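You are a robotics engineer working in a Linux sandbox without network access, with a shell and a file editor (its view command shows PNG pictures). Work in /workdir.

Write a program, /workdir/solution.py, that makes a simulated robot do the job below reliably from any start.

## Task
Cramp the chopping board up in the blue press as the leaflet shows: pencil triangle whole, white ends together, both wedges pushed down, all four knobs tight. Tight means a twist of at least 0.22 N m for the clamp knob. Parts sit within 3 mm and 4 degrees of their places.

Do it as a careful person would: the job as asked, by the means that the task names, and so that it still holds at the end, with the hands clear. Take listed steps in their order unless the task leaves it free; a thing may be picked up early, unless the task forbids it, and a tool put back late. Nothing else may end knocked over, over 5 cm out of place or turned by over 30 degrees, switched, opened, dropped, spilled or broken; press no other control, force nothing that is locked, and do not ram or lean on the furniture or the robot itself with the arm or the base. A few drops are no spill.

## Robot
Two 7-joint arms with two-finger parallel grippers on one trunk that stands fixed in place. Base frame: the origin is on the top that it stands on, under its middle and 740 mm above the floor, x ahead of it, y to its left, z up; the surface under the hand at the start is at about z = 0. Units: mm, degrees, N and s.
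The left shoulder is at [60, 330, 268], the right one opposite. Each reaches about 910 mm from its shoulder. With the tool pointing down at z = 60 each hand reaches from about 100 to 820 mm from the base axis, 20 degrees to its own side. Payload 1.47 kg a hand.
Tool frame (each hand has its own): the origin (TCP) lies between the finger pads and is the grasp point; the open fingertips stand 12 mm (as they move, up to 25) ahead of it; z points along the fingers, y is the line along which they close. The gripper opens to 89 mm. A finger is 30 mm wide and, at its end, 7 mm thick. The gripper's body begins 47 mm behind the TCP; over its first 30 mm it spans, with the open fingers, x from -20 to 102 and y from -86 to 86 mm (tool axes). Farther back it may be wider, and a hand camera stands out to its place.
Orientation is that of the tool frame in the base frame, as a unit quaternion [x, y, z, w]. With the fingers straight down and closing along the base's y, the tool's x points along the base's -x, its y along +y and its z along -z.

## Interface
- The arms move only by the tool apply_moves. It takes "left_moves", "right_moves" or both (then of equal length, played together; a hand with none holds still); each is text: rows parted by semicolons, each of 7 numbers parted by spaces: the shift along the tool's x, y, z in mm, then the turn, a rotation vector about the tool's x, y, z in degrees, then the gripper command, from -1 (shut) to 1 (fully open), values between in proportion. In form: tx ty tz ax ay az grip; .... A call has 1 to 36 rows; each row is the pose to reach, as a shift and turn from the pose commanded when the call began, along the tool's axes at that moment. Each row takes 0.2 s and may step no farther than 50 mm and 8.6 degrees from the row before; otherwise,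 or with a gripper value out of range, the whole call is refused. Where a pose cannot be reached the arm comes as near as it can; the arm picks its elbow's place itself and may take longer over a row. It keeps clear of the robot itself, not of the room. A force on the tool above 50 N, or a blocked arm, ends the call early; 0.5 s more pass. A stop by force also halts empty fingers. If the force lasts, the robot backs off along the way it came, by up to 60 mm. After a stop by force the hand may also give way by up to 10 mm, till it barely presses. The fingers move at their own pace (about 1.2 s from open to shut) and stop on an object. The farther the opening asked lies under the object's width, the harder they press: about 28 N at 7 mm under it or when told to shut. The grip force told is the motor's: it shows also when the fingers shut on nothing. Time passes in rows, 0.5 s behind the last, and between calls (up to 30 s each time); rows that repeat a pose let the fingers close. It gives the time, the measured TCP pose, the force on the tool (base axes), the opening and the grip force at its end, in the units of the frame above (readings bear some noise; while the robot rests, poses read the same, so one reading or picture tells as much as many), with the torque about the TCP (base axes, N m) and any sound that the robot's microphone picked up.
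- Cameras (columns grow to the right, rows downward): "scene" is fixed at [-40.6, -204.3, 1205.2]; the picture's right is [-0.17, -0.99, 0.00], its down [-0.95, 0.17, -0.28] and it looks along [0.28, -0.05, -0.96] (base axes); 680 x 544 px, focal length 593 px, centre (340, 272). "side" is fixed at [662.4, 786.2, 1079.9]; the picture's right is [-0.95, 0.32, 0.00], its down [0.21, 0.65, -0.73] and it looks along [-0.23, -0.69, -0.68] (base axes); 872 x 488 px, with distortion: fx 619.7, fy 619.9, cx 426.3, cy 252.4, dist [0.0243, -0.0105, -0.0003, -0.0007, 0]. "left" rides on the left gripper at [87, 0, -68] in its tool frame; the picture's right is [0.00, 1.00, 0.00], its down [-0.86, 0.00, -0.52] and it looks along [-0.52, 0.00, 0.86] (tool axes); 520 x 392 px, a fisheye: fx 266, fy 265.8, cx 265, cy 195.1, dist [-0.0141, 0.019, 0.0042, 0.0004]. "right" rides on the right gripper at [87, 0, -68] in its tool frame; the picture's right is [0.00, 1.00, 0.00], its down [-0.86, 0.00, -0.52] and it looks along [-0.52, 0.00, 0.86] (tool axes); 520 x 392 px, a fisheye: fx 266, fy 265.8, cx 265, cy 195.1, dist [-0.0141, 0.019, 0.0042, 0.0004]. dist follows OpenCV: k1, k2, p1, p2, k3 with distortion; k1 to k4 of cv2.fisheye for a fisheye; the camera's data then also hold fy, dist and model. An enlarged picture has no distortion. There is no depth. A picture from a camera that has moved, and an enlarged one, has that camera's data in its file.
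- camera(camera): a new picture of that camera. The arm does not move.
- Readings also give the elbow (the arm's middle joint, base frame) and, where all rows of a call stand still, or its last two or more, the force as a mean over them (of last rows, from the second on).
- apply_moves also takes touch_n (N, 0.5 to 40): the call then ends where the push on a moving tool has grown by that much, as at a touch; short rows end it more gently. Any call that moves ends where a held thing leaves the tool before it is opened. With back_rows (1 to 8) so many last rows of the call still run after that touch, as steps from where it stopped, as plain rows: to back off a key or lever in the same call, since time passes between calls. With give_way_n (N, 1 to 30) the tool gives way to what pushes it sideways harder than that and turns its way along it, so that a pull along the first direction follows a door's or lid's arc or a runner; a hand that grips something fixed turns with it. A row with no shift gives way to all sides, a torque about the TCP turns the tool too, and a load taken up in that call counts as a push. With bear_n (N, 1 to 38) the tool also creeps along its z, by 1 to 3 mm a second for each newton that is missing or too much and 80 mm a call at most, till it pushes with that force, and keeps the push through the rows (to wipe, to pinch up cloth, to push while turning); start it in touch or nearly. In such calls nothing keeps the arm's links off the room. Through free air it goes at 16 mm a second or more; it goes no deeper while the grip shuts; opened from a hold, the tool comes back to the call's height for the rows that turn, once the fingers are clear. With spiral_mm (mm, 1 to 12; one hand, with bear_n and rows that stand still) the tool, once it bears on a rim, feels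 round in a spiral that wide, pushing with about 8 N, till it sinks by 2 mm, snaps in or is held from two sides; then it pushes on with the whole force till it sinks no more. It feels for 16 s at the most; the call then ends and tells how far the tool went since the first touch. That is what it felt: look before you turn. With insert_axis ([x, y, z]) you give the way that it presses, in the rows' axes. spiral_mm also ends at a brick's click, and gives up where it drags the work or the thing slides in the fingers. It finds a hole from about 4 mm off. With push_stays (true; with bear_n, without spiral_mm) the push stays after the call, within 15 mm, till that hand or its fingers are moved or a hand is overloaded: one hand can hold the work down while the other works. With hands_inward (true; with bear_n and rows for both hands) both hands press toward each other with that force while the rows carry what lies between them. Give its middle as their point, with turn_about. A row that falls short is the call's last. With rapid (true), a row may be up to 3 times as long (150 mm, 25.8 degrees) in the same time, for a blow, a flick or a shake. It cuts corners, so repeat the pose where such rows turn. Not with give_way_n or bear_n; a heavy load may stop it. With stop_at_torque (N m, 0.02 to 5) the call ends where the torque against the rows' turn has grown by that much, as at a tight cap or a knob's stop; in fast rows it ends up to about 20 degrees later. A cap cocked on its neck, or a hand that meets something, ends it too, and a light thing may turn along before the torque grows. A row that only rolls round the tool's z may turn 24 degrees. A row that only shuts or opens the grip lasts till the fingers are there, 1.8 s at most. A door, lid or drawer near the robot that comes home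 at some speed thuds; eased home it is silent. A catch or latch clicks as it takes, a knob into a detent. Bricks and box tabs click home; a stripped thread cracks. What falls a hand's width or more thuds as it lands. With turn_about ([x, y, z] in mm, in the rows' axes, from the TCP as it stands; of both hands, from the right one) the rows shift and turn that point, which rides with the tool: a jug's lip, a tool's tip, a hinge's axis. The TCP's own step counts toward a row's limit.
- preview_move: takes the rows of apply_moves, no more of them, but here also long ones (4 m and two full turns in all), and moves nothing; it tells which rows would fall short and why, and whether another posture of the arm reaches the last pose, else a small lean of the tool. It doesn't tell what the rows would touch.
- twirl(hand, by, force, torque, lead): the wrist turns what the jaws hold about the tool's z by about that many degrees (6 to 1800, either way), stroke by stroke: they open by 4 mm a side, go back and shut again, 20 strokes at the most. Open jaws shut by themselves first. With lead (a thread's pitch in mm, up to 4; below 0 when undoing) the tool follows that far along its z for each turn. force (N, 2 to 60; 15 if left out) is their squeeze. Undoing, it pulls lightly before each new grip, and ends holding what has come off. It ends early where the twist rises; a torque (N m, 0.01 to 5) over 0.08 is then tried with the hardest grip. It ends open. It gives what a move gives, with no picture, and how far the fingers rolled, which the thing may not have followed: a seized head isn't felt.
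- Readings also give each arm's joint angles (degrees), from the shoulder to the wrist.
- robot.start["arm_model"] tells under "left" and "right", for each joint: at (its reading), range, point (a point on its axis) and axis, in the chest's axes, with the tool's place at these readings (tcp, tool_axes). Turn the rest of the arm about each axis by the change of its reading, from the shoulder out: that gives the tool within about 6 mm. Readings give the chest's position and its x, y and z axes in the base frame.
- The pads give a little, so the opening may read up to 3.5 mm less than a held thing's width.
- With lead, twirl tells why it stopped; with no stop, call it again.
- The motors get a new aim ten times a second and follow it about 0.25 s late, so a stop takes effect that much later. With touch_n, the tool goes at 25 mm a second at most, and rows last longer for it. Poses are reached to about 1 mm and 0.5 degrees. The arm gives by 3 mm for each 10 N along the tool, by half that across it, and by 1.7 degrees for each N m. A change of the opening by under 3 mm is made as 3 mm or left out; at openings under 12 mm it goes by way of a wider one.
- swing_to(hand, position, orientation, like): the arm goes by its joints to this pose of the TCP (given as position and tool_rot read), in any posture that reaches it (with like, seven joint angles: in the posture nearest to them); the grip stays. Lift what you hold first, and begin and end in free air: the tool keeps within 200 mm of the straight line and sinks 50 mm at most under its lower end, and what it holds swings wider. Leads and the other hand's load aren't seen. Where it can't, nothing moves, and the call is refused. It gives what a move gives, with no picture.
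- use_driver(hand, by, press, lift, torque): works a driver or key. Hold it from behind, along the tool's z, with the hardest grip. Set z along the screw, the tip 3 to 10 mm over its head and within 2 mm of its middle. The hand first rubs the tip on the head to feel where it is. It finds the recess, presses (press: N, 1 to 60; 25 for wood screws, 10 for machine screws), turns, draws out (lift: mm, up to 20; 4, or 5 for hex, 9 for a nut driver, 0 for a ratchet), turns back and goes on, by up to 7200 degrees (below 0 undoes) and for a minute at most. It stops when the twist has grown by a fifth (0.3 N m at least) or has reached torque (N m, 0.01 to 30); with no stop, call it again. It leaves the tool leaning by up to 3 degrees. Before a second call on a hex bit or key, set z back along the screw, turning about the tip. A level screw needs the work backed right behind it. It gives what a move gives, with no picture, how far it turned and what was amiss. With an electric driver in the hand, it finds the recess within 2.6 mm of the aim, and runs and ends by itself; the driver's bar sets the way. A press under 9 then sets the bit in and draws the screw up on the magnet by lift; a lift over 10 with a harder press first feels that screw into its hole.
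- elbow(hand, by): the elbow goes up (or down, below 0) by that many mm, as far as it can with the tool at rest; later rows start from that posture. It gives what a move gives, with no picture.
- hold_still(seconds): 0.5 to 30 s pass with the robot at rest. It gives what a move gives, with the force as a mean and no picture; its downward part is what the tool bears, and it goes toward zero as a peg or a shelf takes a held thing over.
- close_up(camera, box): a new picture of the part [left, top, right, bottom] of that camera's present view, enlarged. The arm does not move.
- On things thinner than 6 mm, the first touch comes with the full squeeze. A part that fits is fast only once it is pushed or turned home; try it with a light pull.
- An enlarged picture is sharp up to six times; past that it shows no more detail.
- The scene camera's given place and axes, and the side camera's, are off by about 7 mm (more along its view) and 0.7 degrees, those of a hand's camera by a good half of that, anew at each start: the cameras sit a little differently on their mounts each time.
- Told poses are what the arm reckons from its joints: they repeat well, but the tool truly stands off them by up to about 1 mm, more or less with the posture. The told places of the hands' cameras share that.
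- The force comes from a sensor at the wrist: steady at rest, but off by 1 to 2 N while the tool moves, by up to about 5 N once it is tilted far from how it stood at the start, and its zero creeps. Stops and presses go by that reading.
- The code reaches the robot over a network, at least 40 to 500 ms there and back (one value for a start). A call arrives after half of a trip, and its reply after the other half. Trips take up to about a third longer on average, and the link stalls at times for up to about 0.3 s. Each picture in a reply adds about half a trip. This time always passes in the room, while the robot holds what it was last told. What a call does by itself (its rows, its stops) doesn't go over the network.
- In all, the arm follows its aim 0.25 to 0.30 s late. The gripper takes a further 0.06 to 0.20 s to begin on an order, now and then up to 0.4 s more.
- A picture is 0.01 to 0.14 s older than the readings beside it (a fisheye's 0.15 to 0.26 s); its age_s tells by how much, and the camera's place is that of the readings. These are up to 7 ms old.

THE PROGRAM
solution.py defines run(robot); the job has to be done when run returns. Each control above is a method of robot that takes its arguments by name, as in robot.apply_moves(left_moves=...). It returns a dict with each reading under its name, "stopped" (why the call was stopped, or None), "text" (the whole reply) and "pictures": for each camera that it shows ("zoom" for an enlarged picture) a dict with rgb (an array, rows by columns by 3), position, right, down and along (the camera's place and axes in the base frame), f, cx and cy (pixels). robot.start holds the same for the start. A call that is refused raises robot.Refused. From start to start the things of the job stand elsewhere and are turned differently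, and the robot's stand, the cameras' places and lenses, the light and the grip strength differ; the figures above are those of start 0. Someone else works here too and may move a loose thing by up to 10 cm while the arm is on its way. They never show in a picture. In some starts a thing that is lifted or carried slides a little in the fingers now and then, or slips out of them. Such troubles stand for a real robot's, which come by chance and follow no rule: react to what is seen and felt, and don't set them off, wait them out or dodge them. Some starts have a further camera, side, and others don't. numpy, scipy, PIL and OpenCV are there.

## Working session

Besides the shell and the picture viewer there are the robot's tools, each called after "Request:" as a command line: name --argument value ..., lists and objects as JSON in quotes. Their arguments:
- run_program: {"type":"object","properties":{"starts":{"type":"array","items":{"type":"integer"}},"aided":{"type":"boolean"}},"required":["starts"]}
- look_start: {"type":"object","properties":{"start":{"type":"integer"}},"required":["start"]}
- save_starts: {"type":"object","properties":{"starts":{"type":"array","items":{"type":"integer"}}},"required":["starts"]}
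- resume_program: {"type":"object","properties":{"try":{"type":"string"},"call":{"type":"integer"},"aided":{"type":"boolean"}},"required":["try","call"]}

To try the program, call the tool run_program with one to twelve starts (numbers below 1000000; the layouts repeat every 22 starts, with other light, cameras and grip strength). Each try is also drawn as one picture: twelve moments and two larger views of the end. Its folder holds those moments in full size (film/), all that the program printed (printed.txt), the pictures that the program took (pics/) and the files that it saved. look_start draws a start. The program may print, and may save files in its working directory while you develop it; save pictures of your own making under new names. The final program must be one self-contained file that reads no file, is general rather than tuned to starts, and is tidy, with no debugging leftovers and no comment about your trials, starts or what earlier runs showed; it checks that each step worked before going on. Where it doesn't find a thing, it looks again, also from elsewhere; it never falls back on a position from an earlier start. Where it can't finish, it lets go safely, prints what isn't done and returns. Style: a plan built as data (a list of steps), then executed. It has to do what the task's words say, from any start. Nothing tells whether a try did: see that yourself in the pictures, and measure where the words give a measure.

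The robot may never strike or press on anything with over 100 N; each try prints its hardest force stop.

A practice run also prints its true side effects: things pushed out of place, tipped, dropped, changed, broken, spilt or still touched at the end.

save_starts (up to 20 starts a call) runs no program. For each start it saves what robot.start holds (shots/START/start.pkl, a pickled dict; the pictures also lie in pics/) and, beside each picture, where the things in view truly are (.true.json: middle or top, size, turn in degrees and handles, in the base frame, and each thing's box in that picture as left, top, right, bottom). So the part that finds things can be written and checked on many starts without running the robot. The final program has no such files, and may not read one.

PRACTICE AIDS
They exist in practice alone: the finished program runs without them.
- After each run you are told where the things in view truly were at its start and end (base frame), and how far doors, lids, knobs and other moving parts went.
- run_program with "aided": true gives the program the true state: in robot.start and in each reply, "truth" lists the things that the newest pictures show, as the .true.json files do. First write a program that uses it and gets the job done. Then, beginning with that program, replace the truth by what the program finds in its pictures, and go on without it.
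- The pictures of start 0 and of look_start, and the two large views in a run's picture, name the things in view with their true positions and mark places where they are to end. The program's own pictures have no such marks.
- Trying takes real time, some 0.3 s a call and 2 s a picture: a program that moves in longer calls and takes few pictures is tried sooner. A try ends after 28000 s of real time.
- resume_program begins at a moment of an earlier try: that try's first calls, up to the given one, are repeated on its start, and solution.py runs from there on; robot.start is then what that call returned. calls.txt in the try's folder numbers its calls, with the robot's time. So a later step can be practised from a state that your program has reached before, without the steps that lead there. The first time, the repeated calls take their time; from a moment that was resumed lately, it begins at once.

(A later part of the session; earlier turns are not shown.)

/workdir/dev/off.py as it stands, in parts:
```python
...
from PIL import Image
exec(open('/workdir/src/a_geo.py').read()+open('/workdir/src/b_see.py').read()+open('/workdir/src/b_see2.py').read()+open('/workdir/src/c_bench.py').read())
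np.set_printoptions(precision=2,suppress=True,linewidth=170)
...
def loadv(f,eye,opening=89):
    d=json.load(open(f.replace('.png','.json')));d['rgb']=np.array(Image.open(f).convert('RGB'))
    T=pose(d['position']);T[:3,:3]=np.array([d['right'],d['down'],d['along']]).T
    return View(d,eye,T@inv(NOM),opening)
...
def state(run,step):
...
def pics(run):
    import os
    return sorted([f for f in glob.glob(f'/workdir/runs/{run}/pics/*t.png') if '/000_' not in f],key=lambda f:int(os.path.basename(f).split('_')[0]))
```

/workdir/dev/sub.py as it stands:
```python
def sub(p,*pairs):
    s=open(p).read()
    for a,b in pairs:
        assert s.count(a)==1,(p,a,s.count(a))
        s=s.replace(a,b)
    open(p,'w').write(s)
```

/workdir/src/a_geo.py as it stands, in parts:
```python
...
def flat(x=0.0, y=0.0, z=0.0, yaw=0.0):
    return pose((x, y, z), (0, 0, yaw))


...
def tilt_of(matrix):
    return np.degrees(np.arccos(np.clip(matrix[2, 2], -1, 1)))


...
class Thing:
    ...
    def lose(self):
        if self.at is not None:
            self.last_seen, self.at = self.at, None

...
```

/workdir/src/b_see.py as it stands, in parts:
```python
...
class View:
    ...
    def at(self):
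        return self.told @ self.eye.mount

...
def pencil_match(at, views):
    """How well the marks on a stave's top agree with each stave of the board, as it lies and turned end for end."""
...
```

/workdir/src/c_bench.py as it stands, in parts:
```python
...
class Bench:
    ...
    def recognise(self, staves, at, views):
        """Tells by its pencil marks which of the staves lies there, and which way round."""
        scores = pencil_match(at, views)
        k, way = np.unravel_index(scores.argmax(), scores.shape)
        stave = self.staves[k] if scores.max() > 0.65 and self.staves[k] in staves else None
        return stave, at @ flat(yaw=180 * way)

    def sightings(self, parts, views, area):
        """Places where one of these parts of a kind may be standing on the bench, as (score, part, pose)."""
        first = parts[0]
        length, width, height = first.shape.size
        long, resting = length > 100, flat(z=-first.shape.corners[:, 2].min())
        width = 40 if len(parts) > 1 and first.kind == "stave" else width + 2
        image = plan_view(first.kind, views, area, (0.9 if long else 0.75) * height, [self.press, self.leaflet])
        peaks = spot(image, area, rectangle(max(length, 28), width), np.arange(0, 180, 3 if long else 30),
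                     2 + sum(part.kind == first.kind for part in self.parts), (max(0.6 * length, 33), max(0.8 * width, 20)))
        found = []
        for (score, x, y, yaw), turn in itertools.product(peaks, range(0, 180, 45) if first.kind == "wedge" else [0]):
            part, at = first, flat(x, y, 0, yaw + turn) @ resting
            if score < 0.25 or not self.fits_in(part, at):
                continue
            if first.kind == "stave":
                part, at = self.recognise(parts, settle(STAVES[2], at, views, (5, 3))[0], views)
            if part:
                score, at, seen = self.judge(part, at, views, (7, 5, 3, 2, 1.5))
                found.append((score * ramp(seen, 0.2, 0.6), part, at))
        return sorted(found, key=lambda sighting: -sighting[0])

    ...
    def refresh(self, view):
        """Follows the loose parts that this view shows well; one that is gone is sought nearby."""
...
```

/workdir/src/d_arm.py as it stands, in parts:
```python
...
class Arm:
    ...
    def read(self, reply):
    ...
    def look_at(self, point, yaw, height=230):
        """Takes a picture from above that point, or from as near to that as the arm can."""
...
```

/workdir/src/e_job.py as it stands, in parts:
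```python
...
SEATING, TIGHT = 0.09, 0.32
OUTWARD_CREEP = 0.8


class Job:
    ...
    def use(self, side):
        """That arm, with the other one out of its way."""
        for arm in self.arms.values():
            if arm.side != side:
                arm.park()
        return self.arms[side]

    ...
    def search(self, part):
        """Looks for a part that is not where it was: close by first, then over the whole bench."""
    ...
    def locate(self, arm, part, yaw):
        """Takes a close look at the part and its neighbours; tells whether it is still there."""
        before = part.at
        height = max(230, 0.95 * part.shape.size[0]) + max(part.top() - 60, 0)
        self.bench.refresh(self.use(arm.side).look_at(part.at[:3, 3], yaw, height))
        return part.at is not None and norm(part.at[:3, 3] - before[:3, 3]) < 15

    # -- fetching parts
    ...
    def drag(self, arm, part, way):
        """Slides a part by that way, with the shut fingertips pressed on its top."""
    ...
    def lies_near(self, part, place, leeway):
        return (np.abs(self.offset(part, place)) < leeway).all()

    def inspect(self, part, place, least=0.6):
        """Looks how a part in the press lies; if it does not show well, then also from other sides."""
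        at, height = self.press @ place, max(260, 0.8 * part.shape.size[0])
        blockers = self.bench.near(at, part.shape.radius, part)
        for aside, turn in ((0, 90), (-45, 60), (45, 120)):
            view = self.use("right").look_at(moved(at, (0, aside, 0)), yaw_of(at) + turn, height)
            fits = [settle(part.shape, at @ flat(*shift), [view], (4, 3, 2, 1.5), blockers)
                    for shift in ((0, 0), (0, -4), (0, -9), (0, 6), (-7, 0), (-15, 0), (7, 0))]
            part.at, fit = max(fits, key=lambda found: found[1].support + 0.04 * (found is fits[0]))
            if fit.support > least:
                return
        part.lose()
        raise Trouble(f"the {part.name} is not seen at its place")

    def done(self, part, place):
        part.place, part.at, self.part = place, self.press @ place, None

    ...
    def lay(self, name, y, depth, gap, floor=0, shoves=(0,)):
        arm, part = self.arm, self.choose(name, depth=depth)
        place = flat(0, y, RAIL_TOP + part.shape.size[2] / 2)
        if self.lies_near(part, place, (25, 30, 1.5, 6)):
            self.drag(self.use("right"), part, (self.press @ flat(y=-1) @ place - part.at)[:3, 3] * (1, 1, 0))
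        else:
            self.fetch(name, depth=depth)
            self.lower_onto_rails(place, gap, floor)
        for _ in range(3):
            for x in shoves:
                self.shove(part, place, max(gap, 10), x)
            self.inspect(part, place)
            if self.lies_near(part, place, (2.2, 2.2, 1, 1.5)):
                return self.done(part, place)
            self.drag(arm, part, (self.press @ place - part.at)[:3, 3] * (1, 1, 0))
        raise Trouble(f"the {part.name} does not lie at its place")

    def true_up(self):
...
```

```bash
cd /workdir && for d in runs/032_start{6,9}; do echo == $d; grep -nE '!!|^END|^Not done' $d/printed.txt | cut -c1-150 | head -30; done; cat src/a_geo.py | sed -n 1,270p | grep -n "class Thing" -A45
```

```text
== runs/032_start6
55:!!SPILL strip (314.2,-153.1,108.3 y-0.2 t0.4) press (-0.2,117.3,108.3 y-0.3 t0.4)
56:!!TROUBLE the strip was spilt
141:!!SPILL stave 2 (295.5,-121.5,110.4 y114.4 t0.2) press (-18.8,148.9,110.4 y114.3 t0.2)
142:!!TROUBLE the stave 2 was spilt
238:!!TROUBLE a finger met something beside the stave 4
270:!!SPILL stave 4 (286.8,-36.6,109.6 y1.5 t0.2) press (-27.4,233.8,109.6 y1.4 t0.2)
271:!!TROUBLE the stave 4 was spilt
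377:!!SPILL stave 5 (376.2,-419.6,109.1 y-40.9 t0.4) press (61.4,-149.3,109.1 y-40.9 t0.4)
378:!!TROUBLE the stave 5 was spilt
557:!!SPILL wedge (417.8,-310.1,100.7 y-29.5 t3.2) press (103.2,-39.9,100.7 y-29.6 t3.2)
558:!!TROUBLE the wedge was spilt
751:!!SPILL wedge (428.1,-306.9,193.7 y-24.6 t2.7) press (113.5,-36.7,193.7 y-24.7 t2.7)
752:!!TROUBLE the wedge was spilt
901:!!SPILL bar (435.3,-365.1,147.1 y-67.4 t0.3) press (120.6,-94.9,147.1 y-67.5 t0.3)
902:!!TROUBLE the bar was spilt
981:!!SPILL bar (381.6,51.4,145.9 y-23.6 t1.7) press (67.5,321.7,145.9 y-23.7 t1.7)
982:!!TROUBLE the bar was spilt
1089:!!SPILL knob (480.1,-521.6,109.5 y17.4 t0.2) press (165.1,-251.5,109.5 y17.3 t0.2)
1090:!!TROUBLE the knob was spilt
1212:!!SPILL knob (529.5,-527.3,108.8 y9.5 t0.2) press (214.6,-257.3,108.8 y9.4 t0.2)
1213:!!TROUBLE the knob was spilt
1242:!!TROUBLE the knob is out of reach
1253:!!TROUBLE the knob is out of reach
1264:!!TROUBLE the knob is out of reach
1275:!!TROUBLE the knob is out of reach
1286:!!TROUBLE the knob is out of reach
1297:!!TROUBLE the knob is out of reach
1308:!!TROUBLE the knob is out of reach
1310:Not done: start a knob on its stud; run the knob down; start a knob on its stud; run the knob down; start a knob on its stud; run the knob down; 
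1311:END calls 993 pics 175 t2193.1 real2213
== runs/032_start9
145:!!SPILL stave 3 (324.6,-351.9,108.9 y-4.0 t0.1) press (10.1,-80.8,108.9 y-4.0 t0.1)
146:!!TROUBLE the stave 3 was spilt
347:!!SPILL strip (314.8,-397.2,66.8 y-0.4 t0.0) press (0.3,-126.0,66.8 y-0.4 t0.0)
348:!!TROUBLE the strip was spilt
541:!!SPILL wedge (436.2,193.1,132.7 y86.0 t0.6) press (121.8,464.3,132.7 y86.0 t0.6)
542:!!TROUBLE the wedge was spilt
747:!!SPILL knob (547.5,-431.7,108.6 y26.6 t0.1) press (233.0,-160.6,108.6 y26.6 t0.1)
748:!!TROUBLE the knob was spilt
833:!!SPILL knob (417.4,-450.2,118.8 y110.0 t0.1) press (102.8,-179.0,118.8 y109.9 t0.1)
834:!!TROUBLE the knob was spilt
925:!!TROUBLE the fingers did not close on the knob as they should
1085:!!SPILL knob (458.4,-339.5,205.3 y87.6 t0.3) press (143.9,-68.3,205.3 y87.6 t0.3)
1086:!!TROUBLE the knob was spilt
1394:END calls 1188 pics 151 t2594.3 real2953
165:class Thing:
166-    """A shape somewhere on the bench."""
167-
168-    def __init__(self, name, kind, shape, at=None):
169-        self.name, self.kind, self.shape, self.at = name, kind, shape, at
170-        self.last_seen = self.place = self.height = None
171-
172-    def lose(self):
173-        if self.at is not None:
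174-            self.last_seen, self.at = self.at, None
175-
176-    def put(self, at):
177-        """Notes where it is; strips and bars are the same either way up."""
178-        self.at = at @ FLIPPED if self.kind in ("strip", "bar") and at[2, 2] < 0 else at
179-
180-    def distance(self, points):
181-        return self.shape.distance(moved(inv(self.at), points))
182-
183-    def top(self):
184-        return moved(self.at, self.shape.corners)[:, 2].max()
185-
186-
187-# ---------------------------------------------------------------- the things of the job
188-
189-RAIL_TOP, BOARD_TOP, BAR_TOP, STUD_TOP = 30.0, 50.0, 72.0, 82.0
190-SIDE_FENCE, BACK_FENCE, STUD_X, STUD_Y = 142.0, 111.0, 75.0, 172.0
191-WEDGE_SLOPE = np.degrees(np.arctan(5 / 60))
192-STAVE_WIDTHS = (34, 44, 38, 46, 36, 42)
193-STRIP_WIDTH = 16
194-STAVE_PLACES = SIDE_FENCE - STRIP_WIDTH - np.cumsum(STAVE_WIDTHS) + np.array(STAVE_WIDTHS) / 2
195-PENCIL_TRIANGLE = np.array([(-52, 111), (52, 111), (0, -101)], float)
196-
197-PRESS = Shape([block((-109.5, 124.5), (-194.5, 194.5), (0, 12)),
198-               block((60, 90), (-190, 190), (12, RAIL_TOP)),
199-               block((-90, -60), (-190, 190), (12, RAIL_TOP)),
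200-               block((-105, 105), (SIDE_FENCE, 158), (12, 46)),
201-               block((BACK_FENCE, 124.5), (-110, 120), (12, 44)),
202-               block((-56, 56), (-185, -136.5), (12, 48), top_y=(-185, -142.5))]
203-              + [post(x, y, 3.8, (RAIL_TOP, STUD_TOP)) for x in (-STUD_X, STUD_X) for y in (-STUD_Y, STUD_Y)], 15)
204-LEAFLET = Shape([block((0, 200), (-210, 210), (0, 262), top_x=(138, 146))], 40)
205-SHEET = Shape([block((0, 2), (-210, 210), (0, 262), top_x=(139, 141))], 40)
206-RACK = Shape([block((-25, 25), ys, (0, 28)) for ys in ((-42, -28.5), (-16.5, 16.5), (28.5, 42))], 10)
207-STRIP = Shape([centred(200, STRIP_WIDTH, 18)])
208-BAR = Shape([centred(380, 28, 22)])
209-WEDGE = Shape([block((-4, 4), (-15, 15), (-30, 30), top_x=(-9, 9))], 5)
210-KNOB = Shape([post(0, 0, 9.6, (-15, 0), 12), post(0, 0, 17, (0, 13), 16)], 6)
```

```bash
cd /workdir && sed -n 141,200p runs/032_start6/printed.txt | cut -c1-190; echo; sed -n 145,215p runs/032_start9/printed.txt | cut -c1-190
```

```text
!!SPILL stave 2 (295.5,-121.5,110.4 y114.4 t0.2) press (-18.8,148.9,110.4 y114.3 t0.2)
!!TROUBLE the stave 2 was spilt
#123 t301 >> recover()
#124 t303 ===== 3 lay stave 2 {'name': 'stave 2', 'y': np.float64(70.0), 'depth': 13, 'gap': 16.5} real342
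#124 t303 >> search(stave 2None)
#124 t303 >> search_near(stave 2None [ 295.5 -121.5  110.4])
    elbow {'hand': 'right', 'by': 250} [33.6, -39.2, 11.9, 155.9, -8.3, 48.5, 48.7]
#126   travel(right (322.1,-121.5,226.3 y0.0 t20.0)) -> None err[-0.7 -0.2 -1. ] q[ 34. -39.  12. 156.  -8.  48.  49.]
#127   look(right) ->  pic28
    elbow {'hand': 'right', 'by': 250} [62.7, -37.5, 12.7, 152.4, -13.1, 59.2, 79.5]
#129   travel(right (194.6,-47.9,226.3 y0.0 t20.0)) -> None err[-0.5 -0.1  0.6] q[ 63. -38.  13. 152. -13.  59.  80.]
#130   look(right) ->  pic29
#131   travel(right (194.6,-195.1,226.3 y0.0 t20.0)) -> None err[0.1 0.3 0.4] q[ 63. -78.   4. 170. -15.  80.  65.]
#132   look(right) ->  pic30
#132   find_fallen(stave 2None [] [[12.92,578.17],[-404.09,161.16]]) -> [[0.90,(300.7,-60.8,38.2 y140.2 t18.9)],[0.90,(300.7,-60.8,38.2 y140.2 t18.9)],[0.89,(300.6,-60.9,38.3 y140.2 t19.4)],
     TRUTH [([301.0, -60.0, 39.0], 47.0, 19), ([315.0, -165.0, 40.0], -90.0, 0)]
#133   travel(right (284.7,12.8,155.2 y0.0 t20.0)) -> None err[ 0.9 -0.6 -0.3] q[ 56. -11.   8. 144. -26.  40.  83.]
#134   look(right) ->  pic31
#136   travel(right (274.2,-60.8,155.2 y180.0 t20.0)) -> None err[ 0.1 -0.4  0.4] q[  73.   -9.  -29.  137.   11.   65. -141.]
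#137   look(right) ->  pic32
    elbow {'hand': 'right', 'by': 250} [41.7, -41.1, 8.2, 168.7, -14.7, 39.5, 58.8]
#140   travel(right (284.7,-134.4,155.2 y0.0 t20.0)) -> None err[0.4 0.3 0.7] q[ 42. -41.   8. 169. -15.  40.  59.]
#141   look(right) ->  pic33
#141   find_fallen(stave 2None [] [[158.08,443.32],[-203.40,81.85]]) -> [[0.81,(300.8,-60.9,38.5 y140.2 t19.5)],[0.81,(300.8,-60.9,38.5 y140.2 t19.5)],[0.80,(300.8,-60.9,38.5 y140.2 t19.5)],
     TRUTH [([301.0, -60.0, 39.0], 47.0, 19), ([315.0, -165.0, 40.0], -90.0, 0)]
#141   search_near(stave 2None [ 295.5 -121.5  110.4]) -> True 
#141 t338 >> fetch(stave 2 depth=13)
#143   travel(right (345.7,-98.3,154.0 y140.2 t20.0)) -> None err[-0.4  0.2 -0.2] q[  90.  -17.  -59.  140.    5.   55. -111.]
#144   look(right) ->  pic34
#144   locate(right stave 2(300.8,-60.9,38.5 y140.2 t19.5) 140.24) -> True stave 2(301.2,-61.3,38.5 y140.3 t19.5)
#144 t349 >> pick_up(right stave 2(301.2,-61.3,38.5 y140.3 t19.5) G[5.8 (286.2,-41.9,53.7 y140.3 t19.5) o64])
#145   travel(right (286.3,-31.9,82.0 y140.3 t19.5)) -> None err[-0.3 -0.3 -0.5] q[ 96.  10. -39. 132.  -5.  56. -78.]
#146   grip(right 64.00) -> None | (286.1,-32.2,81.6 y140.3 t19.6) f[-0.4  0.   0.9] m[  6 -10   0] w64.0
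#147   feel(right (286.2,-41.9,53.7 y140.3 t19.5) 5 5) -> False | (286.1,-41.7,53.9 y140.3 t19.6) f[0.  0.  0.8] m[ 6 -2 -1] w64.0
#148   grip(right 0) -> None | (286.1,-41.5,54.1 y140.3 t19.6) f[-0.1 -0.2  1.2] m[ 6 -3 -4] w44.0
#149 t359 >> lower_onto_rails((0.0,70.0,40.0 y0.0 t0.0) 16.50 0)
    elbow {'hand': 'right', 'by': 250} [50.3, -30.7, -29.0, 159.4, -19.1, 49.4, 36.9]
#152   travel(right (330.7,-216.8,131.3 y0.1 t0.0)) -> None err[ 0.5 -0.7 -0.4] q[ 50. -31. -29. 159. -19.  49.  37.]
#153   look(right) ->  pic35
       check_hold Fit[s0.97 seen0.48 [ 0.3  0.7  0.8  0.7 -0.2]]
#153   check_hold(right) -> None hold(-19.9,0.8,22.4 y-0.2 t0.7)[-0.  -0.7  0.2]
#155   feel(right (330.6,-216.1,66.1 y-0.1 t0.7) 3) -> True | (330.6,-215.8,66.1 y-0.3 t0.9) f[-0.6 -0.3 -0.6] m[  4 -11   0] w44.0 part(-4.1,53.9,44.1 y-0.2 t0.2)
#156   feel(right (341.6,-216.1,68.2 y-0.1 t0.7) 3 1) -> True | (335.6,-215.9,66.6 y-0.3 t0.9) f[-1.3 -0.4 -0.7] m[  6 -16   0] w44.0 part(0.9,53.8,44.6 y-0.2 t0.2)
#157   feel(right (334.5,-216.1,59.1 y-0.1 t0.7) 3 1.50) -> True | (335.5,-215.9,66.1 y-0.3 t0.9) f[-1.3 -0.7  0.3] m[ 11 -15   2] w44.0 part(0.8,53.8,44.1 y-0.2 t0.2)
#158   grip(right 47.50) -> None | (335.3,-216.0,65.8 y-0.3 t0.9) f[-0.8 -0.4  0.3] m[  7 -12   0] w47.6
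#159 t380 >> shove(stave 2(315.3,-216.6,44.1 y-0.1 t0.2) (0.0,70.0,40.0 y0.0 t0.0) 16.50 0)
    elbow {'hand': 'right', 'by': 250} [32.2, -33.2, -14.0, 166.5, 4.9, 41.7, 16.3]
#161   travel(right (314.5,-205.5,123.5 y0.1 t12.0) 0) -> None err[-0.6  0.3 -0.4] q[ 32. -33. -14. 166.   5.  42.  16.]
#163   grip(right 80) -> None | (314.9,-205.7,89.7 y0.2 t12.0) f[-0.9 -0.6  0. ] m[  9 -12  -3] w80.4
#164   feel(right (314.5,-205.5,68.5 y0.1 t12.0) 4) -> False | (314.4,-205.6,68.4 y0.1 t12.0) f[-1.2 -0.2  0. ] m[  5 -17  -4] w80.4
#165   feel(right (314.4,-181.5,68.5 y0.1 t12.0) 5 2) -> True | (314.3,-184.8,68.4 y0.1 t11.9) f[-1.5 -2.1  0.2] m[ -1 -18  -9] w80.8
#166   shove(stave 2(315.3,-216.6,44.1 y-0.1 t0.2) (0.0,70.0,40.0 y0.0 t0.0) 16.50 0) -> -1.63 
    elbow {'hand': 'right', 'by': 250} [11.0, -41.1, -10.1, 163.8, 15.8, 56.8, -95.4]
#168   travel(right (314.6,-258.9,166.3 y90.1 t20.0)) -> None err[-0.6  0.8  0.1] q[ 11. -41. -10. 164.  16.  57. -95.]
#169   look(right) ->  pic36
#169   inspect(stave 2(314.5,-198.7,40.0 y0.1 t0.0) (0.0,70.0,40.0 y0.0 t0.0)) -> None [0.2 0.1 0.  0. ] sup 1.00 1.00 0.49 1.00 1.00 0.85 0.92
#169 t399 ===== 4 lay stave 3 {'name': 'stave 3', 'y': np.float64(29.0), 'depth': 13, 'gap': 16.5} real436
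#169 t399 >> fetch(stave 3 depth=13)
#170   travel(right (255.4,-526.5,136.3 y-1.8 t20.0)) -> None err[-0.9  0.4 -0. ] q[-40. -45. -18. 174.   5.  38. -57.]
#171   look(right) ->  pic37

!!SPILL stave 3 (324.6,-351.9,108.9 y-4.0 t0.1) press (10.1,-80.8,108.9 y-4.0 t0.1)
!!TROUBLE the stave 3 was spilt
#129 t302 >> recover()
#130 t303 ===== 4 lay stave 3 {'name': 'stave 3', 'y': np.float64(29.0), 'depth': 13, 'gap': 16.5} real349
#130 t303 >> search(stave 3None)
#130 t303 >> search_near(stave 3None [ 324.6 -351.9  108.9])
    elbow {'hand': 'right', 'by': 250} [9.1, -56.4, -13.6, 165.1, -14.6, 51.3, 6.6]
#132   travel(right (351.1,-351.9,226.3 y0.0 t20.0)) -> None err[ 0.6  0.4 -0.6] q[  9. -56. -14. 165. -15.  51.   7.]
#133   look(right) ->  pic26
    elbow {'hand': 'right', 'by': 250} [-6.6, -49.6, -11.9, 156.9, 10.7, 77.6, -106.8]
#135   travel(right (282.1,-336.8,226.3 y90.0 t20.0)) -> None err[0.1 0.1 0.5] q[  -7.  -50.  -12.  157.   11.   78. -107.]
#136   look(right) ->  pic27
#137   travel(right (223.6,-425.6,226.3 y0.0 t20.0)) -> None err[ 0.5 -0.1  0.1] q[-46. -86.  -2. 172.  13.  79. -48.]
#138   look(right) ->  pic28
#138   find_fallen(stave 3None [] [[42.56,606.72],[-634.02,-69.87]]) -> [[0.97,(307.7,-350.3,40.0 y4.8 t0.0)],[0.97,(307.7,-350.3,40.0 y-175.2 t0.0)],[0.97,(307.7,-350.3,40.0 y-175.2 t0.0)],
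     TRUTH [([309.0, -350.0, 40.0], 95.0, 180), ([316.0, -200.0, 40.0], -90.0, 0)]
#139   travel(right (291.7,-276.7,154.8 y0.0 t20.0)) -> None err[-0.2  0.7  0.3] q[ 32. -74. -20. 181. -32.  57.  38.]
#140   look(right) ->  pic29
    elbow {'hand': 'right', 'by': 250} [-35.7, -47.1, -8.4, 166.5, 9.5, 74.1, -134.5]
#142   travel(right (222.7,-408.8,154.8 y90.0 t20.0)) -> None err[ 0.3 -1.  -0.9] q[ -36.  -47.   -8.  166.   10.   74. -134.]
#143   look(right) ->  pic30
    elbow {'hand': 'right', 'by': 250} [-41.4, -65.3, 16.2, 178.4, 32.5, 52.5, -49.4]
#145   travel(right (291.7,-424.0,154.8 y0.0 t20.0)) -> None err[-0.3  0.3  0.4] q[-41. -65.  16. 178.  32.  52. -49.]
#146   look(right) ->  pic31
#146   find_fallen(stave 3None [] [[165.62,449.78],[-492.42,-208.27]]) -> [[0.92,(307.7,-350.5,40.0 y-175.2 t0.0)],[0.92,(307.7,-350.5,40.0 y-175.2 t0.0)],[0.92,(307.7,-350.5,40.0 y4.8 t0.0)
     TRUTH [([309.0, -350.0, 40.0], 95.0, 180), ([316.0, -200.0, 40.0], -90.0, 0)]
#146   search_near(stave 3None [ 324.6 -351.9  108.9]) -> True 
#146 t334 >> fetch(stave 3 depth=13)
#146 t334 >> rearrange(stave 3(307.7,-350.5,40.0 y-175.2 t0.0) {'depth': 13})
#146 t334 >> spare_place(right stave 3(307.7,-350.5,40.0 y-175.2 t0.0) (-23.3,0.0,53.7 y-180.0 t45.0) (0.0,0.0,110.0 y0.0 t90.0) 1 {'depth': 13})
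#146   lose(stave 3(307.7,-350.5,40.0 y-175.2 t0.0)) -> None 
#146   spare_place(right stave 3(307.7,-350.5,40.0 y-175.2 t0.0) (-23.3,0.0,53.7 y-180.0 t45.0) (0.0,0.0,110.0 y0.0 t90.0) 1 {'depth': 13}) -> (375.0,-550.0,110.0 y45.0 t90.0) 
    elbow {'hand': 'right', 'by': 250} [4.4, -36.5, 20.8, 164.4, -8.6, 56.4, 111.3]
#148   travel(right (302.8,-292.2,136.3 y-85.2 t20.0)) -> None err[ 0.2 -0.  -0.5] q[  4. -36.  21. 164.  -9.  56. 111.]
#149   look(right) ->  pic32
#149   locate(right stave 3(307.7,-350.5,40.0 y-175.2 t0.0) -175.25) -> True stave 3(308.0,-350.2,40.0 y-175.3 t0.0)
#149 t346 >> spare_place(right stave 3(308.0,-350.2,40.0 y-175.3 t0.0) (-23.3,0.0,53.7 y180.0 t45.0) (0.0,0.0,110.0 y0.0 t90.0) 1 {'depth': 13})
#149   lose(stave 3(308.0,-350.2,40.0 y-175.3 t0.0)) -> None 
#149   spare_place(right stave 3(308.0,-350.2,40.0 y-175.3 t0.0) (-23.3,0.0,53.7 y180.0 t45.0) (0.0,0.0,110.0 y0.0 t90.0) 1 {'depth': 13}) -> (375.0,-550.0,110.0 y45.0 t90.0) 
#149 t346 >> pick_up(right stave 3(308.0,-350.2,40.0 y-175.3 t0.0) G[2.7 (362.3,-345.7,61.5 y4.7 t45.0) o58])
#150   travel(right (394.7,-343.1,94.0 y4.7 t45.0)) -> None err[ 0.3 -0.   0.5] q[ -3.  23.   4. 114.  -4.  88.  -2.]
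#151   grip(right 58.00) -> None | (395.0,-343.0,94.6 y4.8 t44.9) f[-0.4  0.2  0.3] m[ -7 -13  16] w58.0
#152   feel(right (362.3,-345.7,61.5 y4.7 t45.0) 5 5) -> False | (362.1,-345.4,61.5 y4.8 t44.9) f[-0.1  0.3  0.2] m[-7 -8 15] w58.0
#153   grip(right 0) -> None | (362.2,-345.3,61.5 y4.8 t44.9) f[-0.1  0.5  0.3] m[ -8 -10  14] w38.0
#154 t359 >> set_down(right (375.0,-550.0,110.0 y45.0 t90.0))
#156   travel(right (359.9,-565.1,178.5 y45.0 t45.0)) -> None err[-0.3  0.  -0.1] q[ -26.   -5.  -34.  137.   44.   68. -130.]
#157   feel(right (359.9,-565.1,160.5 y45.0 t45.0) 3 1.50) -> True | (360.0,-565.0,163.7 y45.3 t45.0) f[-0.5 -0.1  0.3] m[  0  -1 -10] w38.0 part(60.5,-278.6,109.2 y103.2 t90.0)
#158   grip(right 50.00) -> None | (360.0,-565.0,163.6 y45.3 t45.0) f[-0.3  0.   0.2] m[-2 -2 -9] w50.4
#159 t374 >> rearrange(stave 3(375.0,-550.0,110.0 y45.0 t90.0) {'depth': 13})
#159 t374 >> spare_place(right stave 3(375.0,-550.0,110.0 y45.0 t90.0) (0.0,0.0,27.4 y-0.0 t45.0) (0.0,0.0,10.0 y0.0 t0.0) 0 {'depth': 13})
#159   lose(stave 3(375.0,-550.0,110.0 y45.0 t90.0)) -> None 
#159   spare_place(right stave 3(375.0,-550.0,110.0 y45.0 t90.0) (0.0,0.0,27.4 y-0.0 t45.0) (0.0,0.0,10.0 y0.0 t0.0) 0 {'depth': 13}) -> (200.0,-550.0,10.0 y180.0 t0.0) 
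#160   travel(right (333.6,-591.4,296.3 y45.0 t20.0)) -> None err[ 0.2 -0.3  0.4] q[-29. -20. -23. 126.  13.  75. -99.]
#161   look(right) ->  pic33
#161   locate(right stave 3(375.0,-550.0,110.0 y45.0 t90.0) 45.00) -> True stave 3(375.2,-550.8,110.0 y44.9 t90.0)
#161 t376 >> spare_place(right stave 3(375.2,-550.8,110.0 y44.9 t90.0) (0.0,-0.0,27.4 y0.0 t45.0) (0.0,0.0,10.0 y0.0 t0.0) 0 {'depth': 13})
#161   lose(stave 3(375.2,-550.8,110.0 y44.9 t90.0)) -> None 
#161   spare_place(right stave 3(375.2,-550.8,110.0 y44.9 t90.0) (0.0,-0.0,27.4 y0.0 t45.0) (0.0,0.0,10.0 y0.0 t0.0) 0 {'depth': 13}) -> (200.0,-550.0,10.0 y180.0 t0.0) 
#161 t376 >> pick_up(right stave 3(375.2,-550.8,110.0 y44.9 t90.0) G[3.7 (388.9,-537.1,129.4 y44.9 t45.0) o58])
#162   travel(right (408.0,-518.2,156.2 y44.9 t45.0)) -> None err[-1.   0.5 -0.5] q[-15.  11.   7. 121. -36.  81. -36.]
#163   grip(right 58.00) -> None | (407.0,-517.7,156.0 y45.1 t45.0) f[-0.2  0.2 -0.1] m[-5 -6 12] w58.0
#164   feel(right (388.9,-537.1,129.4 y44.9 t45.0) 5 5) -> False | (389.2,-537.1,129.3 y45.1 t45.0) f[-0.1  0.2  0. ] m[-5 -5 12] w58.0
#165   grip(right 0) -> None | (389.3,-537.1,129.4 y45.1 t45.0) f[-0.1  0.2  0.1] m[-5 -6 11] w38.0
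#166 t389 >> set_down(right (200.0,-550.0,10.0 y180.0 t0.0))
#168   travel(right (219.4,-550.0,51.7 y180.0 t45.0)) -> None err[ 0.2  0.8 -0.5] q[-29.  13.  -6. 139. -24.  69. 162.]
#169   feel(right (219.4,-550.0,25.7 y180.0 t45.0) 3 1.50) -> True | (219.6,-550.6,29.0 y179.3 t45.0) f[-0.3 -0.2  0.2] m[-3  0 15] w38.0 part(-114.3,-279.4,9.3 y179.7 t0.4)
#170   grip(right 50.00) -> None | (219.6,-550.6,28.9 y179.3 t45.0) f[-0.3 -0.1  0.2] m[ -3 -11  11] w50.0
#172   travel(right (258.5,-550.0,136.3 y180.0 t20.0)) -> None err[-0.3 -0.7 -0.3] q[-29. -14. -10. 146. -16.  64. 151.]
#173   look(right) ->  pic34
#173   locate(right stave 3(200.0,-550.0,10.0 y180.0 t0.0) 180.00) -> True stave 3(200.0,-551.6,10.0 y179.8 t0.0)
#173 t409 >> pick_up(right stave 3(200.0,-551.6,10.0 y179.8 t0.0) G[5.8 (180.0,-551.5,31.4 y179.8 t0.0) o58])
```

```bash
cd /workdir && ls runs/031_start22/pics | head -12 && cat > dev/t14.py <<'E'
exec(open('/workdir/dev/off.py').read())
import re,os
rows=[]
for d in sorted(glob.glob('/workdir/runs/03[12]_start*'))+sorted(glob.glob('/workdir/runs/026_start*')):
    run=os.path.basename(d)
    try: b,E=state(run,2)
    except Exception as e: continue
    P=pics(run); lines=open(d+'/printed.txt').read().split('\n'); pic=None
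    for l in lines:
        m=re.search(r'look\((\w+)\) ->  pic(\d+)',l)
        if m: side,pic=m[1],int(m[2])
        m=re.search(r'locate\(\w+ stave (\d).*-> True stave \d\(([-\d.]+),([-\d.]+),([-\d.]+) y([-\d.]+) t([-\d.]+)\)',l)
        kind='loc'
        if not m:
            m=re.search(r'inspect\(stave (\d)\(([-\d.]+),([-\d.]+),([-\d.]+) y([-\d.]+) t([-\d.]+)\)',l);kind='insp'
        if m and float(m[6])<3:
            k=int(m[1])-1; at=flat(*map(float,m.groups()[1:5]))
            f=[p for p in P if side in os.path.basename(p)]
            f=[p for p in P if int(os.path.basename(p).split('_')[0])==pic]
            if not f: continue
            v=loadv(f[0],E[side]); s=pencil_match(at,[v])
            o=s.copy(); o[k,0]=-9
            rows.append((kind,run,pic,k+1,s[k,0],s[k,1],o.max()))
for kind in ('loc','insp'):
    r=sorted([x for x in rows if x[0]==kind],key=lambda x:x[4])
    print(kind,len(r),np.percentile([x[4] for x in r],[5,25,50]))
    for x in r[:14]: print('  ',x[1:4],np.round(x[4:],2))
E
python3 dev/t14.py
```

```text
000_left.json
000_left.png
000_right.json
000_right.png
000_scene.json
000_scene.png
000_side.json
000_side.png
005_left.json
005_left.png
008_left.json
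008_left.png
loc 57 [0.   0.   0.73]
   ('031_start27', 26, 1) [-0.08 -0.31  0.35]
   ('031_start22', 22, 2) [0. 0. 0.]
   ('031_start25', 28, 4) [0. 0. 0.]
   ('031_start30', 22, 2) [0. 0. 0.]
   ('031_start33', 38, 5) [0. 0. 0.]
   ('031_start36', 22, 2) [0. 0. 0.]
   ('031_start38', 39, 5) [0. 0. 0.]
   ('032_start14', 22, 2) [0. 0. 0.]
   ('032_start17', 40, 5) [0. 0. 0.]
   ('032_start3', 22, 2) [0. 0. 0.]
   ('032_start3', 28, 4) [0. 0. 0.]
   ('026_start11', 22, 2) [0. 0. 0.]
   ('026_start14', 22, 2) [0. 0. 0.]
   ('026_start15', 22, 2) [0. 0. 0.]
insp 64 [-0.32 -0.29 -0.19]
   ('032_start3', 57, 6) [-0.36  0.04  0.56]
   ('026_start18', 42, 5) [-0.33 -0.11  0.79]
   ('032_start0', 57, 6) [-0.32  0.09  0.65]
   ('026_start18', 30, 4) [-0.32  0.08  0.56]
   ('032_start17', 59, 6) [-0.32  0.09  0.66]
   ('026_start35', 42, 5) [-0.32 -0.12  0.7 ]
   ('026_start24', 43, 5) [-0.31 -0.12  0.61]
   ('031_start38', 51, 4) [-0.3   0.1   0.47]
   ('026_start35', 27, 3) [-0.3   0.1   0.38]
   ('032_start14', 27, 3) [-0.3   0.1   0.37]
   ('031_start30', 27, 3) [-0.3   0.1   0.45]
   ('026_start17', 27, 3) [-0.3   0.1   0.37]
   ('026_start16', 27, 3) [-0.3   0.11  0.36]
   ('026_start24', 27, 3) [-0.3   0.11  0.37]
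```

```bash
cd /workdir && grep ^END runs/031_start22/printed.txt; python3 - <<'E'
exec(open('/workdir/dev/off.py').read())
P=pics('031_start22');print(len(P),[p.split('/')[-1] for p in P[:30]])
E
grep -E 'look\(' runs/031_start22/printed.txt | head -30 | tr '\n' ';'
```

```text
END calls 973 pics 94 t2288.5 real2749
94 ['005_left.png', '008_left.png', '010_left.png', '013_left.png', '020_right.png', '022_right.png', '025_right.png', '027_right.png', '031_right.png', '039_left.png', '042_left.png', '045_left.png', '055_right.png', '058_right.png', '062_right.png', '066_right.png', '075_right.png', '092_right.png', '097_right.png', '108_right.png', '125_right.png', '127_right.png', '136_right.png', '153_right.png', '160_right.png', '170_right.png', '186_right.png', '189_right.png', '197_right.png', '216_right.png']
#4   look(left) ->  pic1;#6   look(left) ->  pic2;#8   look(left) ->  pic3;#10   look(left) ->  pic4;#15   look(right) ->  pic5;#17   look(right) ->  pic6;#19   look(right) ->  pic7;#21   look(right) ->  pic8;#24   look(right) ->  pic9;#29   look(left) ->  pic10;#31   look(left) ->  pic11;#33   look(left) ->  pic12;#40   look(right) ->  pic13;#42   look(right) ->  pic14;#45   look(right) ->  pic15;#48   look(right) ->  pic16;#56   look(right) ->  pic17;#70   look(right) ->  pic18;#74   look(right) ->  pic19;#83   look(right) ->  pic20;#98   look(right) ->  pic21;#100   look(right) ->  pic22;#108   look(right) ->  pic23;#123   look(right) ->  pic24;#129   look(right) ->  pic25;#138   look(right) ->  pic26;#153   look(right) ->  pic27;#155   look(right) ->  pic28;#163   look(right) ->  pic29;#180   look(right) ->  pic30;
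```

```bash
cd /workdir && python3 - <<'E'
import re
s=open('dev/t14.py').read()
s=s.replace("""            f=[p for p in P if side in os.path.basename(p)]
            f=[p for p in P if int(os.path.basename(p).split('_')[0])==pic]
""","""            f=P[pic-1:pic]
""")
open('dev/t14.py','w').write(s)
E
python3 dev/t14.py
```

```text
loc 186 [0.96 1.02 1.04]
   ('032_start6', 54, 4) [-0.24  0.07  0.25]
   ('032_start9', 32, 3) [-0.16  0.22  0.28]
   ('032_start9', 34, 3) [0.24 1.05 1.05]
   ('032_start6', 56, 4) [0.24 1.02 1.02]
   ('026_start24', 28, 4) [0.9  0.16 0.23]
   ('026_start11', 43, 6) [0.93 0.25 0.33]
   ('031_start33', 41, 6) [0.94 0.26 0.3 ]
   ('032_start1', 50, 6) [0.96 0.25 0.31]
   ('032_start14', 41, 6) [0.96 0.48 0.48]
   ('031_start27', 41, 6) [0.96 0.27 0.33]
   ('026_start19', 34, 6) [0.97 0.26 0.31]
   ('031_start34', 35, 4) [0.97 0.21 0.25]
   ('026_start7', 19, 1) [ 0.98 -0.11  0.25]
   ('032_start2', 38, 5) [0.98 0.19 0.31]
insp 307 [0.99 1.03 1.04]
   ('032_start6', 58, 4) [0.23 1.02 1.02]
   ('032_start9', 36, 3) [0.23 1.03 1.03]
   ('032_start6', 79, 4) [0.23 1.02 1.02]
   ('032_start9', 75, 3) [0.23 1.04 1.04]
   ('026_start15', 21, 1) [ 0.92 -0.13  0.24]
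   ('032_start9', 21, 1) [0.94 0.17 0.24]
   ('026_start35', 24, 2) [0.95 0.23 0.23]
   ('032_start0', 28, 1) [0.97 0.23 0.24]
   ('032_start3', 30, 4) [0.97 0.24 0.24]
   ('026_start7', 21, 1) [ 0.98 -0.09  0.23]
   ('026_start35', 44, 3) [0.98 0.25 0.25]
   ('031_start22', 21, 1) [ 0.98 -0.1   0.23]
   ('032_start14', 48, 6) [0.98 0.32 0.32]
   ('031_start34', 37, 4) [0.99 0.23 0.23]
```

```bash
cd /workdir && python3 - <<'E'
exec(open('dev/sub.py').read())
sub('src/c_bench.py',('''    def sightings(self''','''    def confirm(self, part, view):
        """Tells whether the part is there; a stave that seems to lie face up has to show its marks, either way round."""
        if part.kind == "stave" and part.at is not None and tilt_of(part.at) < 30:
            stave, part.at = self.recognise([part], part.at, [view])
            if stave is None:
                part.lose()
        return part.at is not None

    def sightings(self'''))
sub('src/e_job.py',('''        self.bench.refresh(self.use(arm.side).look_at(part.at[:3, 3], yaw, height))
        return part.at is not None and norm(part.at[:3, 3] - before[:3, 3]) < 15
''','''        view = self.use(arm.side).look_at(part.at[:3, 3], yaw, height)
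        self.bench.refresh(view)
        return self.bench.confirm(part, view) and norm(part.at[:3, 3] - before[:3, 3]) < 15
'''),('''            if fit.support > least:
                return
''','''            if fit.support > least and self.bench.confirm(part, view):
                return
'''),('''        if self.lies_near(part, place, (25, 30, 1.5, 6)):
            self.drag(self.use''','''        if self.lies_near(part, place, DRAGGING_RANGE):
            self.drag(self.use'''),('''                return self.done(part, place)
            self.drag(arm, part, (self.press @ place''','''                return self.done(part, place)
            if not self.lies_near(part, place, DRAGGING_RANGE):
                break
            self.drag(arm, part, (self.press @ place'''),('''OUTWARD_CREEP = 0.8
''','''OUTWARD_CREEP = 0.8
DRAGGING_RANGE = (25, 30, 1.5, 6)
'''))
E
n=$(grep -n '!!SPILL knob' runs/032_start2/printed.txt | tail -1 | cut -d: -f1); sed -n "$n,+95p" runs/032_start2/printed.txt | cut -c1-200
```

```text
!!SPILL knob (564.2,-147.8,145.0 y68.4 t0.3) press (248.5,122.5,145.0 y68.4 t0.3)
!!TROUBLE the knob was spilt
#922 t1952 >> recover()
#922 t1952 ===== 22 start a knob on its stud {'x': -75.0, 'y': -172.0} real2038
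#922 t1952 >> fetch(knob)
#922 t1952 >> search(knobNone)
#922 t1952 >> search_near(knobNone [ 564.2 -147.8  145. ])
#923   travel(right (590.7,-147.8,226.3 y0.0 t20.0)) -> None err[ 0.   0.8 -0.1] q[ 36.   6. -15. 117.  -9.  39.  26.]
#924   look(right) ->  pic120
#925   travel(right (463.2,-74.2,226.3 y0.0 t20.0)) -> None err[0.7 0.2 0.5] q[ 43.  -8.  -6. 132. -19.  42.  49.]
#926   look(right) ->  pic121
#927   travel(right (463.2,-221.4,226.3 y0.0 t20.0)) -> None err[-0.1  0.5 -0.7] q[ 38. -24. -20. 145. -22.  40.  33.]
#928   look(right) ->  pic122
#928   find_fallen(knobNone [] [[372.79,755.59],[-339.21,43.59]]) -> [[0.62,(498.7,-80.1,13.0 y119.0 t0.0)],[0.62,(499.3,-80.7,15.7 y-131.8 t0.6)],[0.61,(498.7,-80.1,13.0 y-149.4 t0.0)],[0.61,(498.8,-
     TRUTH [([498.0, -80.0, 15.0], 143.0, 180), ([390.0, -98.0, 88.0], 119.0, 0)]
#929   travel(right (482.7,-6.5,91.3 y0.0 t20.0)) -> None err[-0.9 -0.2  0.4] q[ 51.  16. -11. 127. -24.  24.  61.]
#930   look(right) ->  pic123
#932   travel(right (472.2,-80.1,91.3 y180.0 t20.0)) -> None err[ 0.4  0.1 -0.4] q[  15.   26.   14.  105.    4.   68. -154.]
#933   look(right) ->  pic124
#935   travel(right (482.7,-153.8,91.3 y0.0 t20.0)) -> None err[-1.1 -0.1 -0.2] q[ 20.   3.   2. 145. -30.  15.  50.]
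#936   look(right) ->  pic125
#936   find_fallen(knobNone [] [[447.27,550.08],[-131.54,-28.74]]) -> [[0.61,(499.1,-80.6,15.8 y32.6 t0.6)],[0.61,(499.0,-80.6,15.9 y-148.1 t0.6)],[0.60,(499.0,-80.6,15.8 y124.6 t0.7)],[0.60,(499.0,-8
     TRUTH [([498.0, -80.0, 15.0], 143.0, 180), ([390.0, -98.0, 88.0], 119.0, 0)]
#936   search_near(knobNone [ 564.2 -147.8  145. ]) -> True 
#936 t1983 >> rearrange(knob(499.1,-80.6,15.8 y32.6 t0.6) {})
#936 t1983 >> spare_place(right knob(499.1,-80.6,15.8 y32.6 t0.6) (0.0,0.0,15.3 y-0.0 t0.3) (0.0,0.0,13.0 y0.0 t0.0) 2 {})
#936   lose(knob(499.1,-80.6,15.8 y32.6 t0.6)) -> None 
#936   spare_place(right knob(499.1,-80.6,15.8 y32.6 t0.6) (0.0,0.0,15.3 y-0.0 t0.3) (0.0,0.0,13.0 y0.0 t0.0) 2 {}) -> (375.0,25.0,13.0 y45.0 t0.0) 
#937   travel(right (530.6,-129.9,136.3 y122.6 t20.0)) -> None err[0.4 0.2 0.3] q[  11.   18.    5.  110.   20.   60. -118.]
#938   look(right) ->  pic126
#938   locate(right knob(499.1,-80.6,15.8 y32.6 t0.6) 32.65) -> True knob(498.9,-80.3,15.8 y32.6 t0.6)
#938 t2001 >> spare_place(right knob(498.9,-80.3,15.8 y32.6 t0.6) (0.0,0.0,15.3 y-0.0 t0.3) (0.0,0.0,13.0 y0.0 t0.0) 2 {})
#938   lose(knob(498.9,-80.3,15.8 y32.6 t0.6)) -> None 
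#938   spare_place(right knob(498.9,-80.3,15.8 y32.6 t0.6) (0.0,0.0,15.3 y-0.0 t0.3) (0.0,0.0,13.0 y0.0 t0.0) 2 {}) -> (375.0,25.0,13.0 y45.0 t0.0) 
#938 t2001 >> pick_up(right knob(498.9,-80.3,15.8 y32.6 t0.6) G[4.1 (498.8,-80.2,31.1 y-125.8 t0.5) o54])
#940   travel(right (498.7,-80.1,53.1 y-125.8 t0.5)) -> None err[ 0.3  0.1 -0.7] q[ 50.  23. -21. 121.  12.  38. 147.]
#941   grip(right 54.00) -> None | (499.0,-80.0,52.5 y-126.0 t0.7) f[-0.3 -0.5  0.7] m[8 0 2] w54.4
#942   feel(right (498.8,-80.2,31.1 y-125.8 t0.5) 5 5) -> False | (498.4,-80.2,30.7 y-126.0 t0.6) f[-0.3 -0.6  0.7] m[ 9 -1  2] w54.4
#943   grip(right 0) -> None | (498.5,-80.2,30.8 y-126.0 t0.6) f[-0.1 -0.6  1.2] m[ 7 -1  3] w34.8
#944 t2024 >> set_down(right (375.0,25.0,13.0 y45.0 t0.0))
#946   travel(right (375.1,25.1,50.0 y45.0 t0.3)) -> None err[-0.  -0.9 -0.7] q[ 49.  17.  -1. 128.   0.  35.   3.]
#947   feel(right (375.1,25.1,24.0 y45.0 t0.3) 3 1.50) -> True | (375.5,25.4,31.0 y45.2 t0.3) f[-0.4 -0.6  0.9] m[12 -2  1] w34.4 part(59.8,295.7,16.0 y45.1 t0.1)
#948   grip(right 46.40) -> None | (375.5,25.4,31.0 y45.2 t0.3) f[-0.3 -0.7  0.6] m[11 -2  1] w46.4
#949 t2039 >> rearrange(knob(375.0,25.0,13.0 y45.0 t0.0) {})
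#949 t2039 >> spare_place(right knob(375.0,25.0,13.0 y45.0 t0.0) (-2.7,-0.0,21.0 y-0.0 t55.0) (0.0,0.0,17.0 y0.0 t90.0) 1 {})
#949   lose(knob(375.0,25.0,13.0 y45.0 t0.0)) -> None 
#949   spare_place(right knob(375.0,25.0,13.0 y45.0 t0.0) (-2.7,-0.0,21.0 y-0.0 t55.0) (0.0,0.0,17.0 y0.0 t90.0) 1 {}) -> (375.0,75.0,17.0 y-45.0 t90.0) 
#950   travel(right (333.6,-16.4,136.3 y45.0 t20.0)) -> None err[ 0.3 -0.3 -0.4] q[ 48. -12.   1. 154.  -3.  18.   7.]
#951   look(right) ->  pic127
#951   locate(right knob(375.0,25.0,13.0 y45.0 t0.0) 45.00) -> True knob(377.1,25.3,13.0 y45.0 t0.0)
#951 t2046 >> spare_place(right knob(377.1,25.3,13.0 y45.0 t0.0) (-2.7,-0.0,21.0 y0.0 t55.0) (0.0,0.0,17.0 y0.0 t90.0) 1 {})
#951   lose(knob(377.1,25.3,13.0 y45.0 t0.0)) -> None 
#951   spare_place(right knob(377.1,25.3,13.0 y45.0 t0.0) (-2.7,-0.0,21.0 y0.0 t55.0) (0.0,0.0,17.0 y0.0 t90.0) 1 {}) -> (375.0,75.0,17.0 y-45.0 t90.0) 
#951 t2046 >> pick_up(right knob(377.1,25.3,13.0 y45.0 t0.0) G[0.6 (373.0,40.5,27.3 y-75.0 t55.0) o54])
#953   travel(right (368.4,57.9,39.9 y-75.0 t55.0)) -> None err[ 0.4  0.3 -0.2] q[ 65.  56.   2.  74. -32.  99. 152.]
#954   grip(right 54.00) -> None | (368.7,58.2,39.8 y-74.7 t55.2) f[-0.7  0.2  0.6] m[ 5 -1  8] w53.6
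#955   feel(right (373.0,40.5,27.3 y-75.0 t55.0) 5 5) -> False | (373.1,40.4,27.5 y-74.9 t54.9) f[-0.6  0.4  0.7] m[ 3 -2  7] w53.6
#956   grip(right 0) -> None | (373.2,40.5,27.5 y-74.9 t54.8) f[-0.5  0.5  1. ] m[ 4 -1  6] w34.8
#957 t2063 >> set_down(right (375.0,75.0,17.0 y-45.0 t90.0))
!!TROUBLE the right arm fell short of its aim
#958 t2066 >> recover()
#959 t2069 >> put_aside(right)
#959 t2069 >> spare_place(right knobNone (-2.8,0.0,21.2 y0.0 t55.0) (0.0,0.0,17.0 y0.0 t90.0) 1 {})
#959   lose(knobNone) -> None 
#959   spare_place(right knobNone (-2.8,0.0,21.2 y0.0 t55.0) (0.0,0.0,17.0 y0.0 t90.0) 1 {}) -> (375.0,75.0,17.0 y-45.0 t90.0) 
#959 t2069 >> set_down(right (375.0,75.0,17.0 y-45.0 t90.0))
!!TROUBLE the right arm fell short of its aim
#960 t2071 >> recover()
#960 t2071 >> put_aside(right)
#960 t2071 >> spare_place(right knobNone (-2.8,0.0,21.2 y0.0 t55.0) (0.0,0.0,17.0 y0.0 t90.0) 1 {})
#960   lose(knobNone) -> None 
#960   spare_place(right knobNone (-2.8,0.0,21.2 y0.0 t55.0) (0.0,0.0,17.0 y0.0 t90.0) 1 {}) -> (375.0,75.0,17.0 y-45.0 t90.0) 
#960 t2071 >> set_down(right (375.0,75.0,17.0 y-45.0 t90.0))
!!TROUBLE the right arm fell short of its aim
#961 t2074 >> recover()
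#961 t2074 >> put_aside(right)
#961 t2074 >> spare_place(right knobNone (-2.8,0.0,21.2 y0.0 t55.0) (0.0,0.0,17.0 y0.0 t90.0) 1 {})
#961   lose(knobNone) -> None 
#961   spare_place(right knobNone (-2.8,0.0,21.2 y0.0 t55.0) (0.0,0.0,17.0 y0.0 t90.0) 1 {}) -> (375.0,75.0,17.0 y-45.0 t90.0) 
#961 t2074 >> set_down(right (375.0,75.0,17.0 y-45.0 t90.0))
!!TROUBLE the right arm fell short of its aim
#962 t2076 >> recover()
#962 t2076 >> put_aside(right)
#962 t2076 >> spare_place(right knobNone (-2.8,0.0,21.2 y0.0 t55.0) (0.0,0.0,17.0 y0.0 t90.0) 1 {})
#962   lose(knobNone) -> None 
#962   spare_place(right knobNone (-2.8,0.0,21.2 y0.0 t55.0) (0.0,0.0,17.0 y0.0 t90.0) 1 {}) -> (375.0,75.0,17.0 y-45.0 t90.0) 
#962 t2076 >> set_down(right (375.0,75.0,17.0 y-45.0 t90.0))
!!TROUBLE the right arm fell short of its aim
#963 t2078 >> recover()
#964 t2079 >> put_aside(right)
#964 t2079 >> spare_place(right knobNone (-2.8,0.0,21.2 y0.0 t55.0) (0.0,0.0,17.0 y0.0 t90.0) 1 {})
#964   lose(knobNone) -> None 
#964   spare_place(right knobNone (-2.8,0.0,21.2 y0.0 t55.0) (0.0,0.0,17.0 y0.0 t90.0) 1 {}) -> (375.0,75.0,17.0 y-45.0 t90.0) 
#964 t2079 >> set_down(right (375.0,75.0,17.0 y-45.0 t90.0))
!!TROUBLE the right arm fell short of its aim
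#965 t2081 >> recover()
```

```bash
cd /workdir && ls runs/032_start2; tail -22 runs/032_start2/calls.txt | cut -c1-420
```

```text
calls.txt
film
film.png
pics
printed.txt
solution.py
states.txt
953 2056.6 s apply_moves
954 2057.5 s apply_moves
955 2059.6 s apply_moves
956 2061.7 s apply_moves
957 2063.0 s apply_moves
958 2066.2 s apply_moves
959 2068.7 s apply_moves
960 2070.6 s apply_moves
961 2073.5 s apply_moves
962 2075.7 s apply_moves
963 2077.8 s apply_moves
964 2079.1 s apply_moves
965 2081.1 s apply_moves
966 2083.3 s apply_moves
967 2088.5 s apply_moves
968 2093.6 s apply_moves
969 2094.9 s apply_moves
970 2096.2 s apply_moves
971 2098.1 s apply_moves
972 2103.3 s apply_moves
973 2107.2 s apply_moves
974 2109.1 s elbow
```

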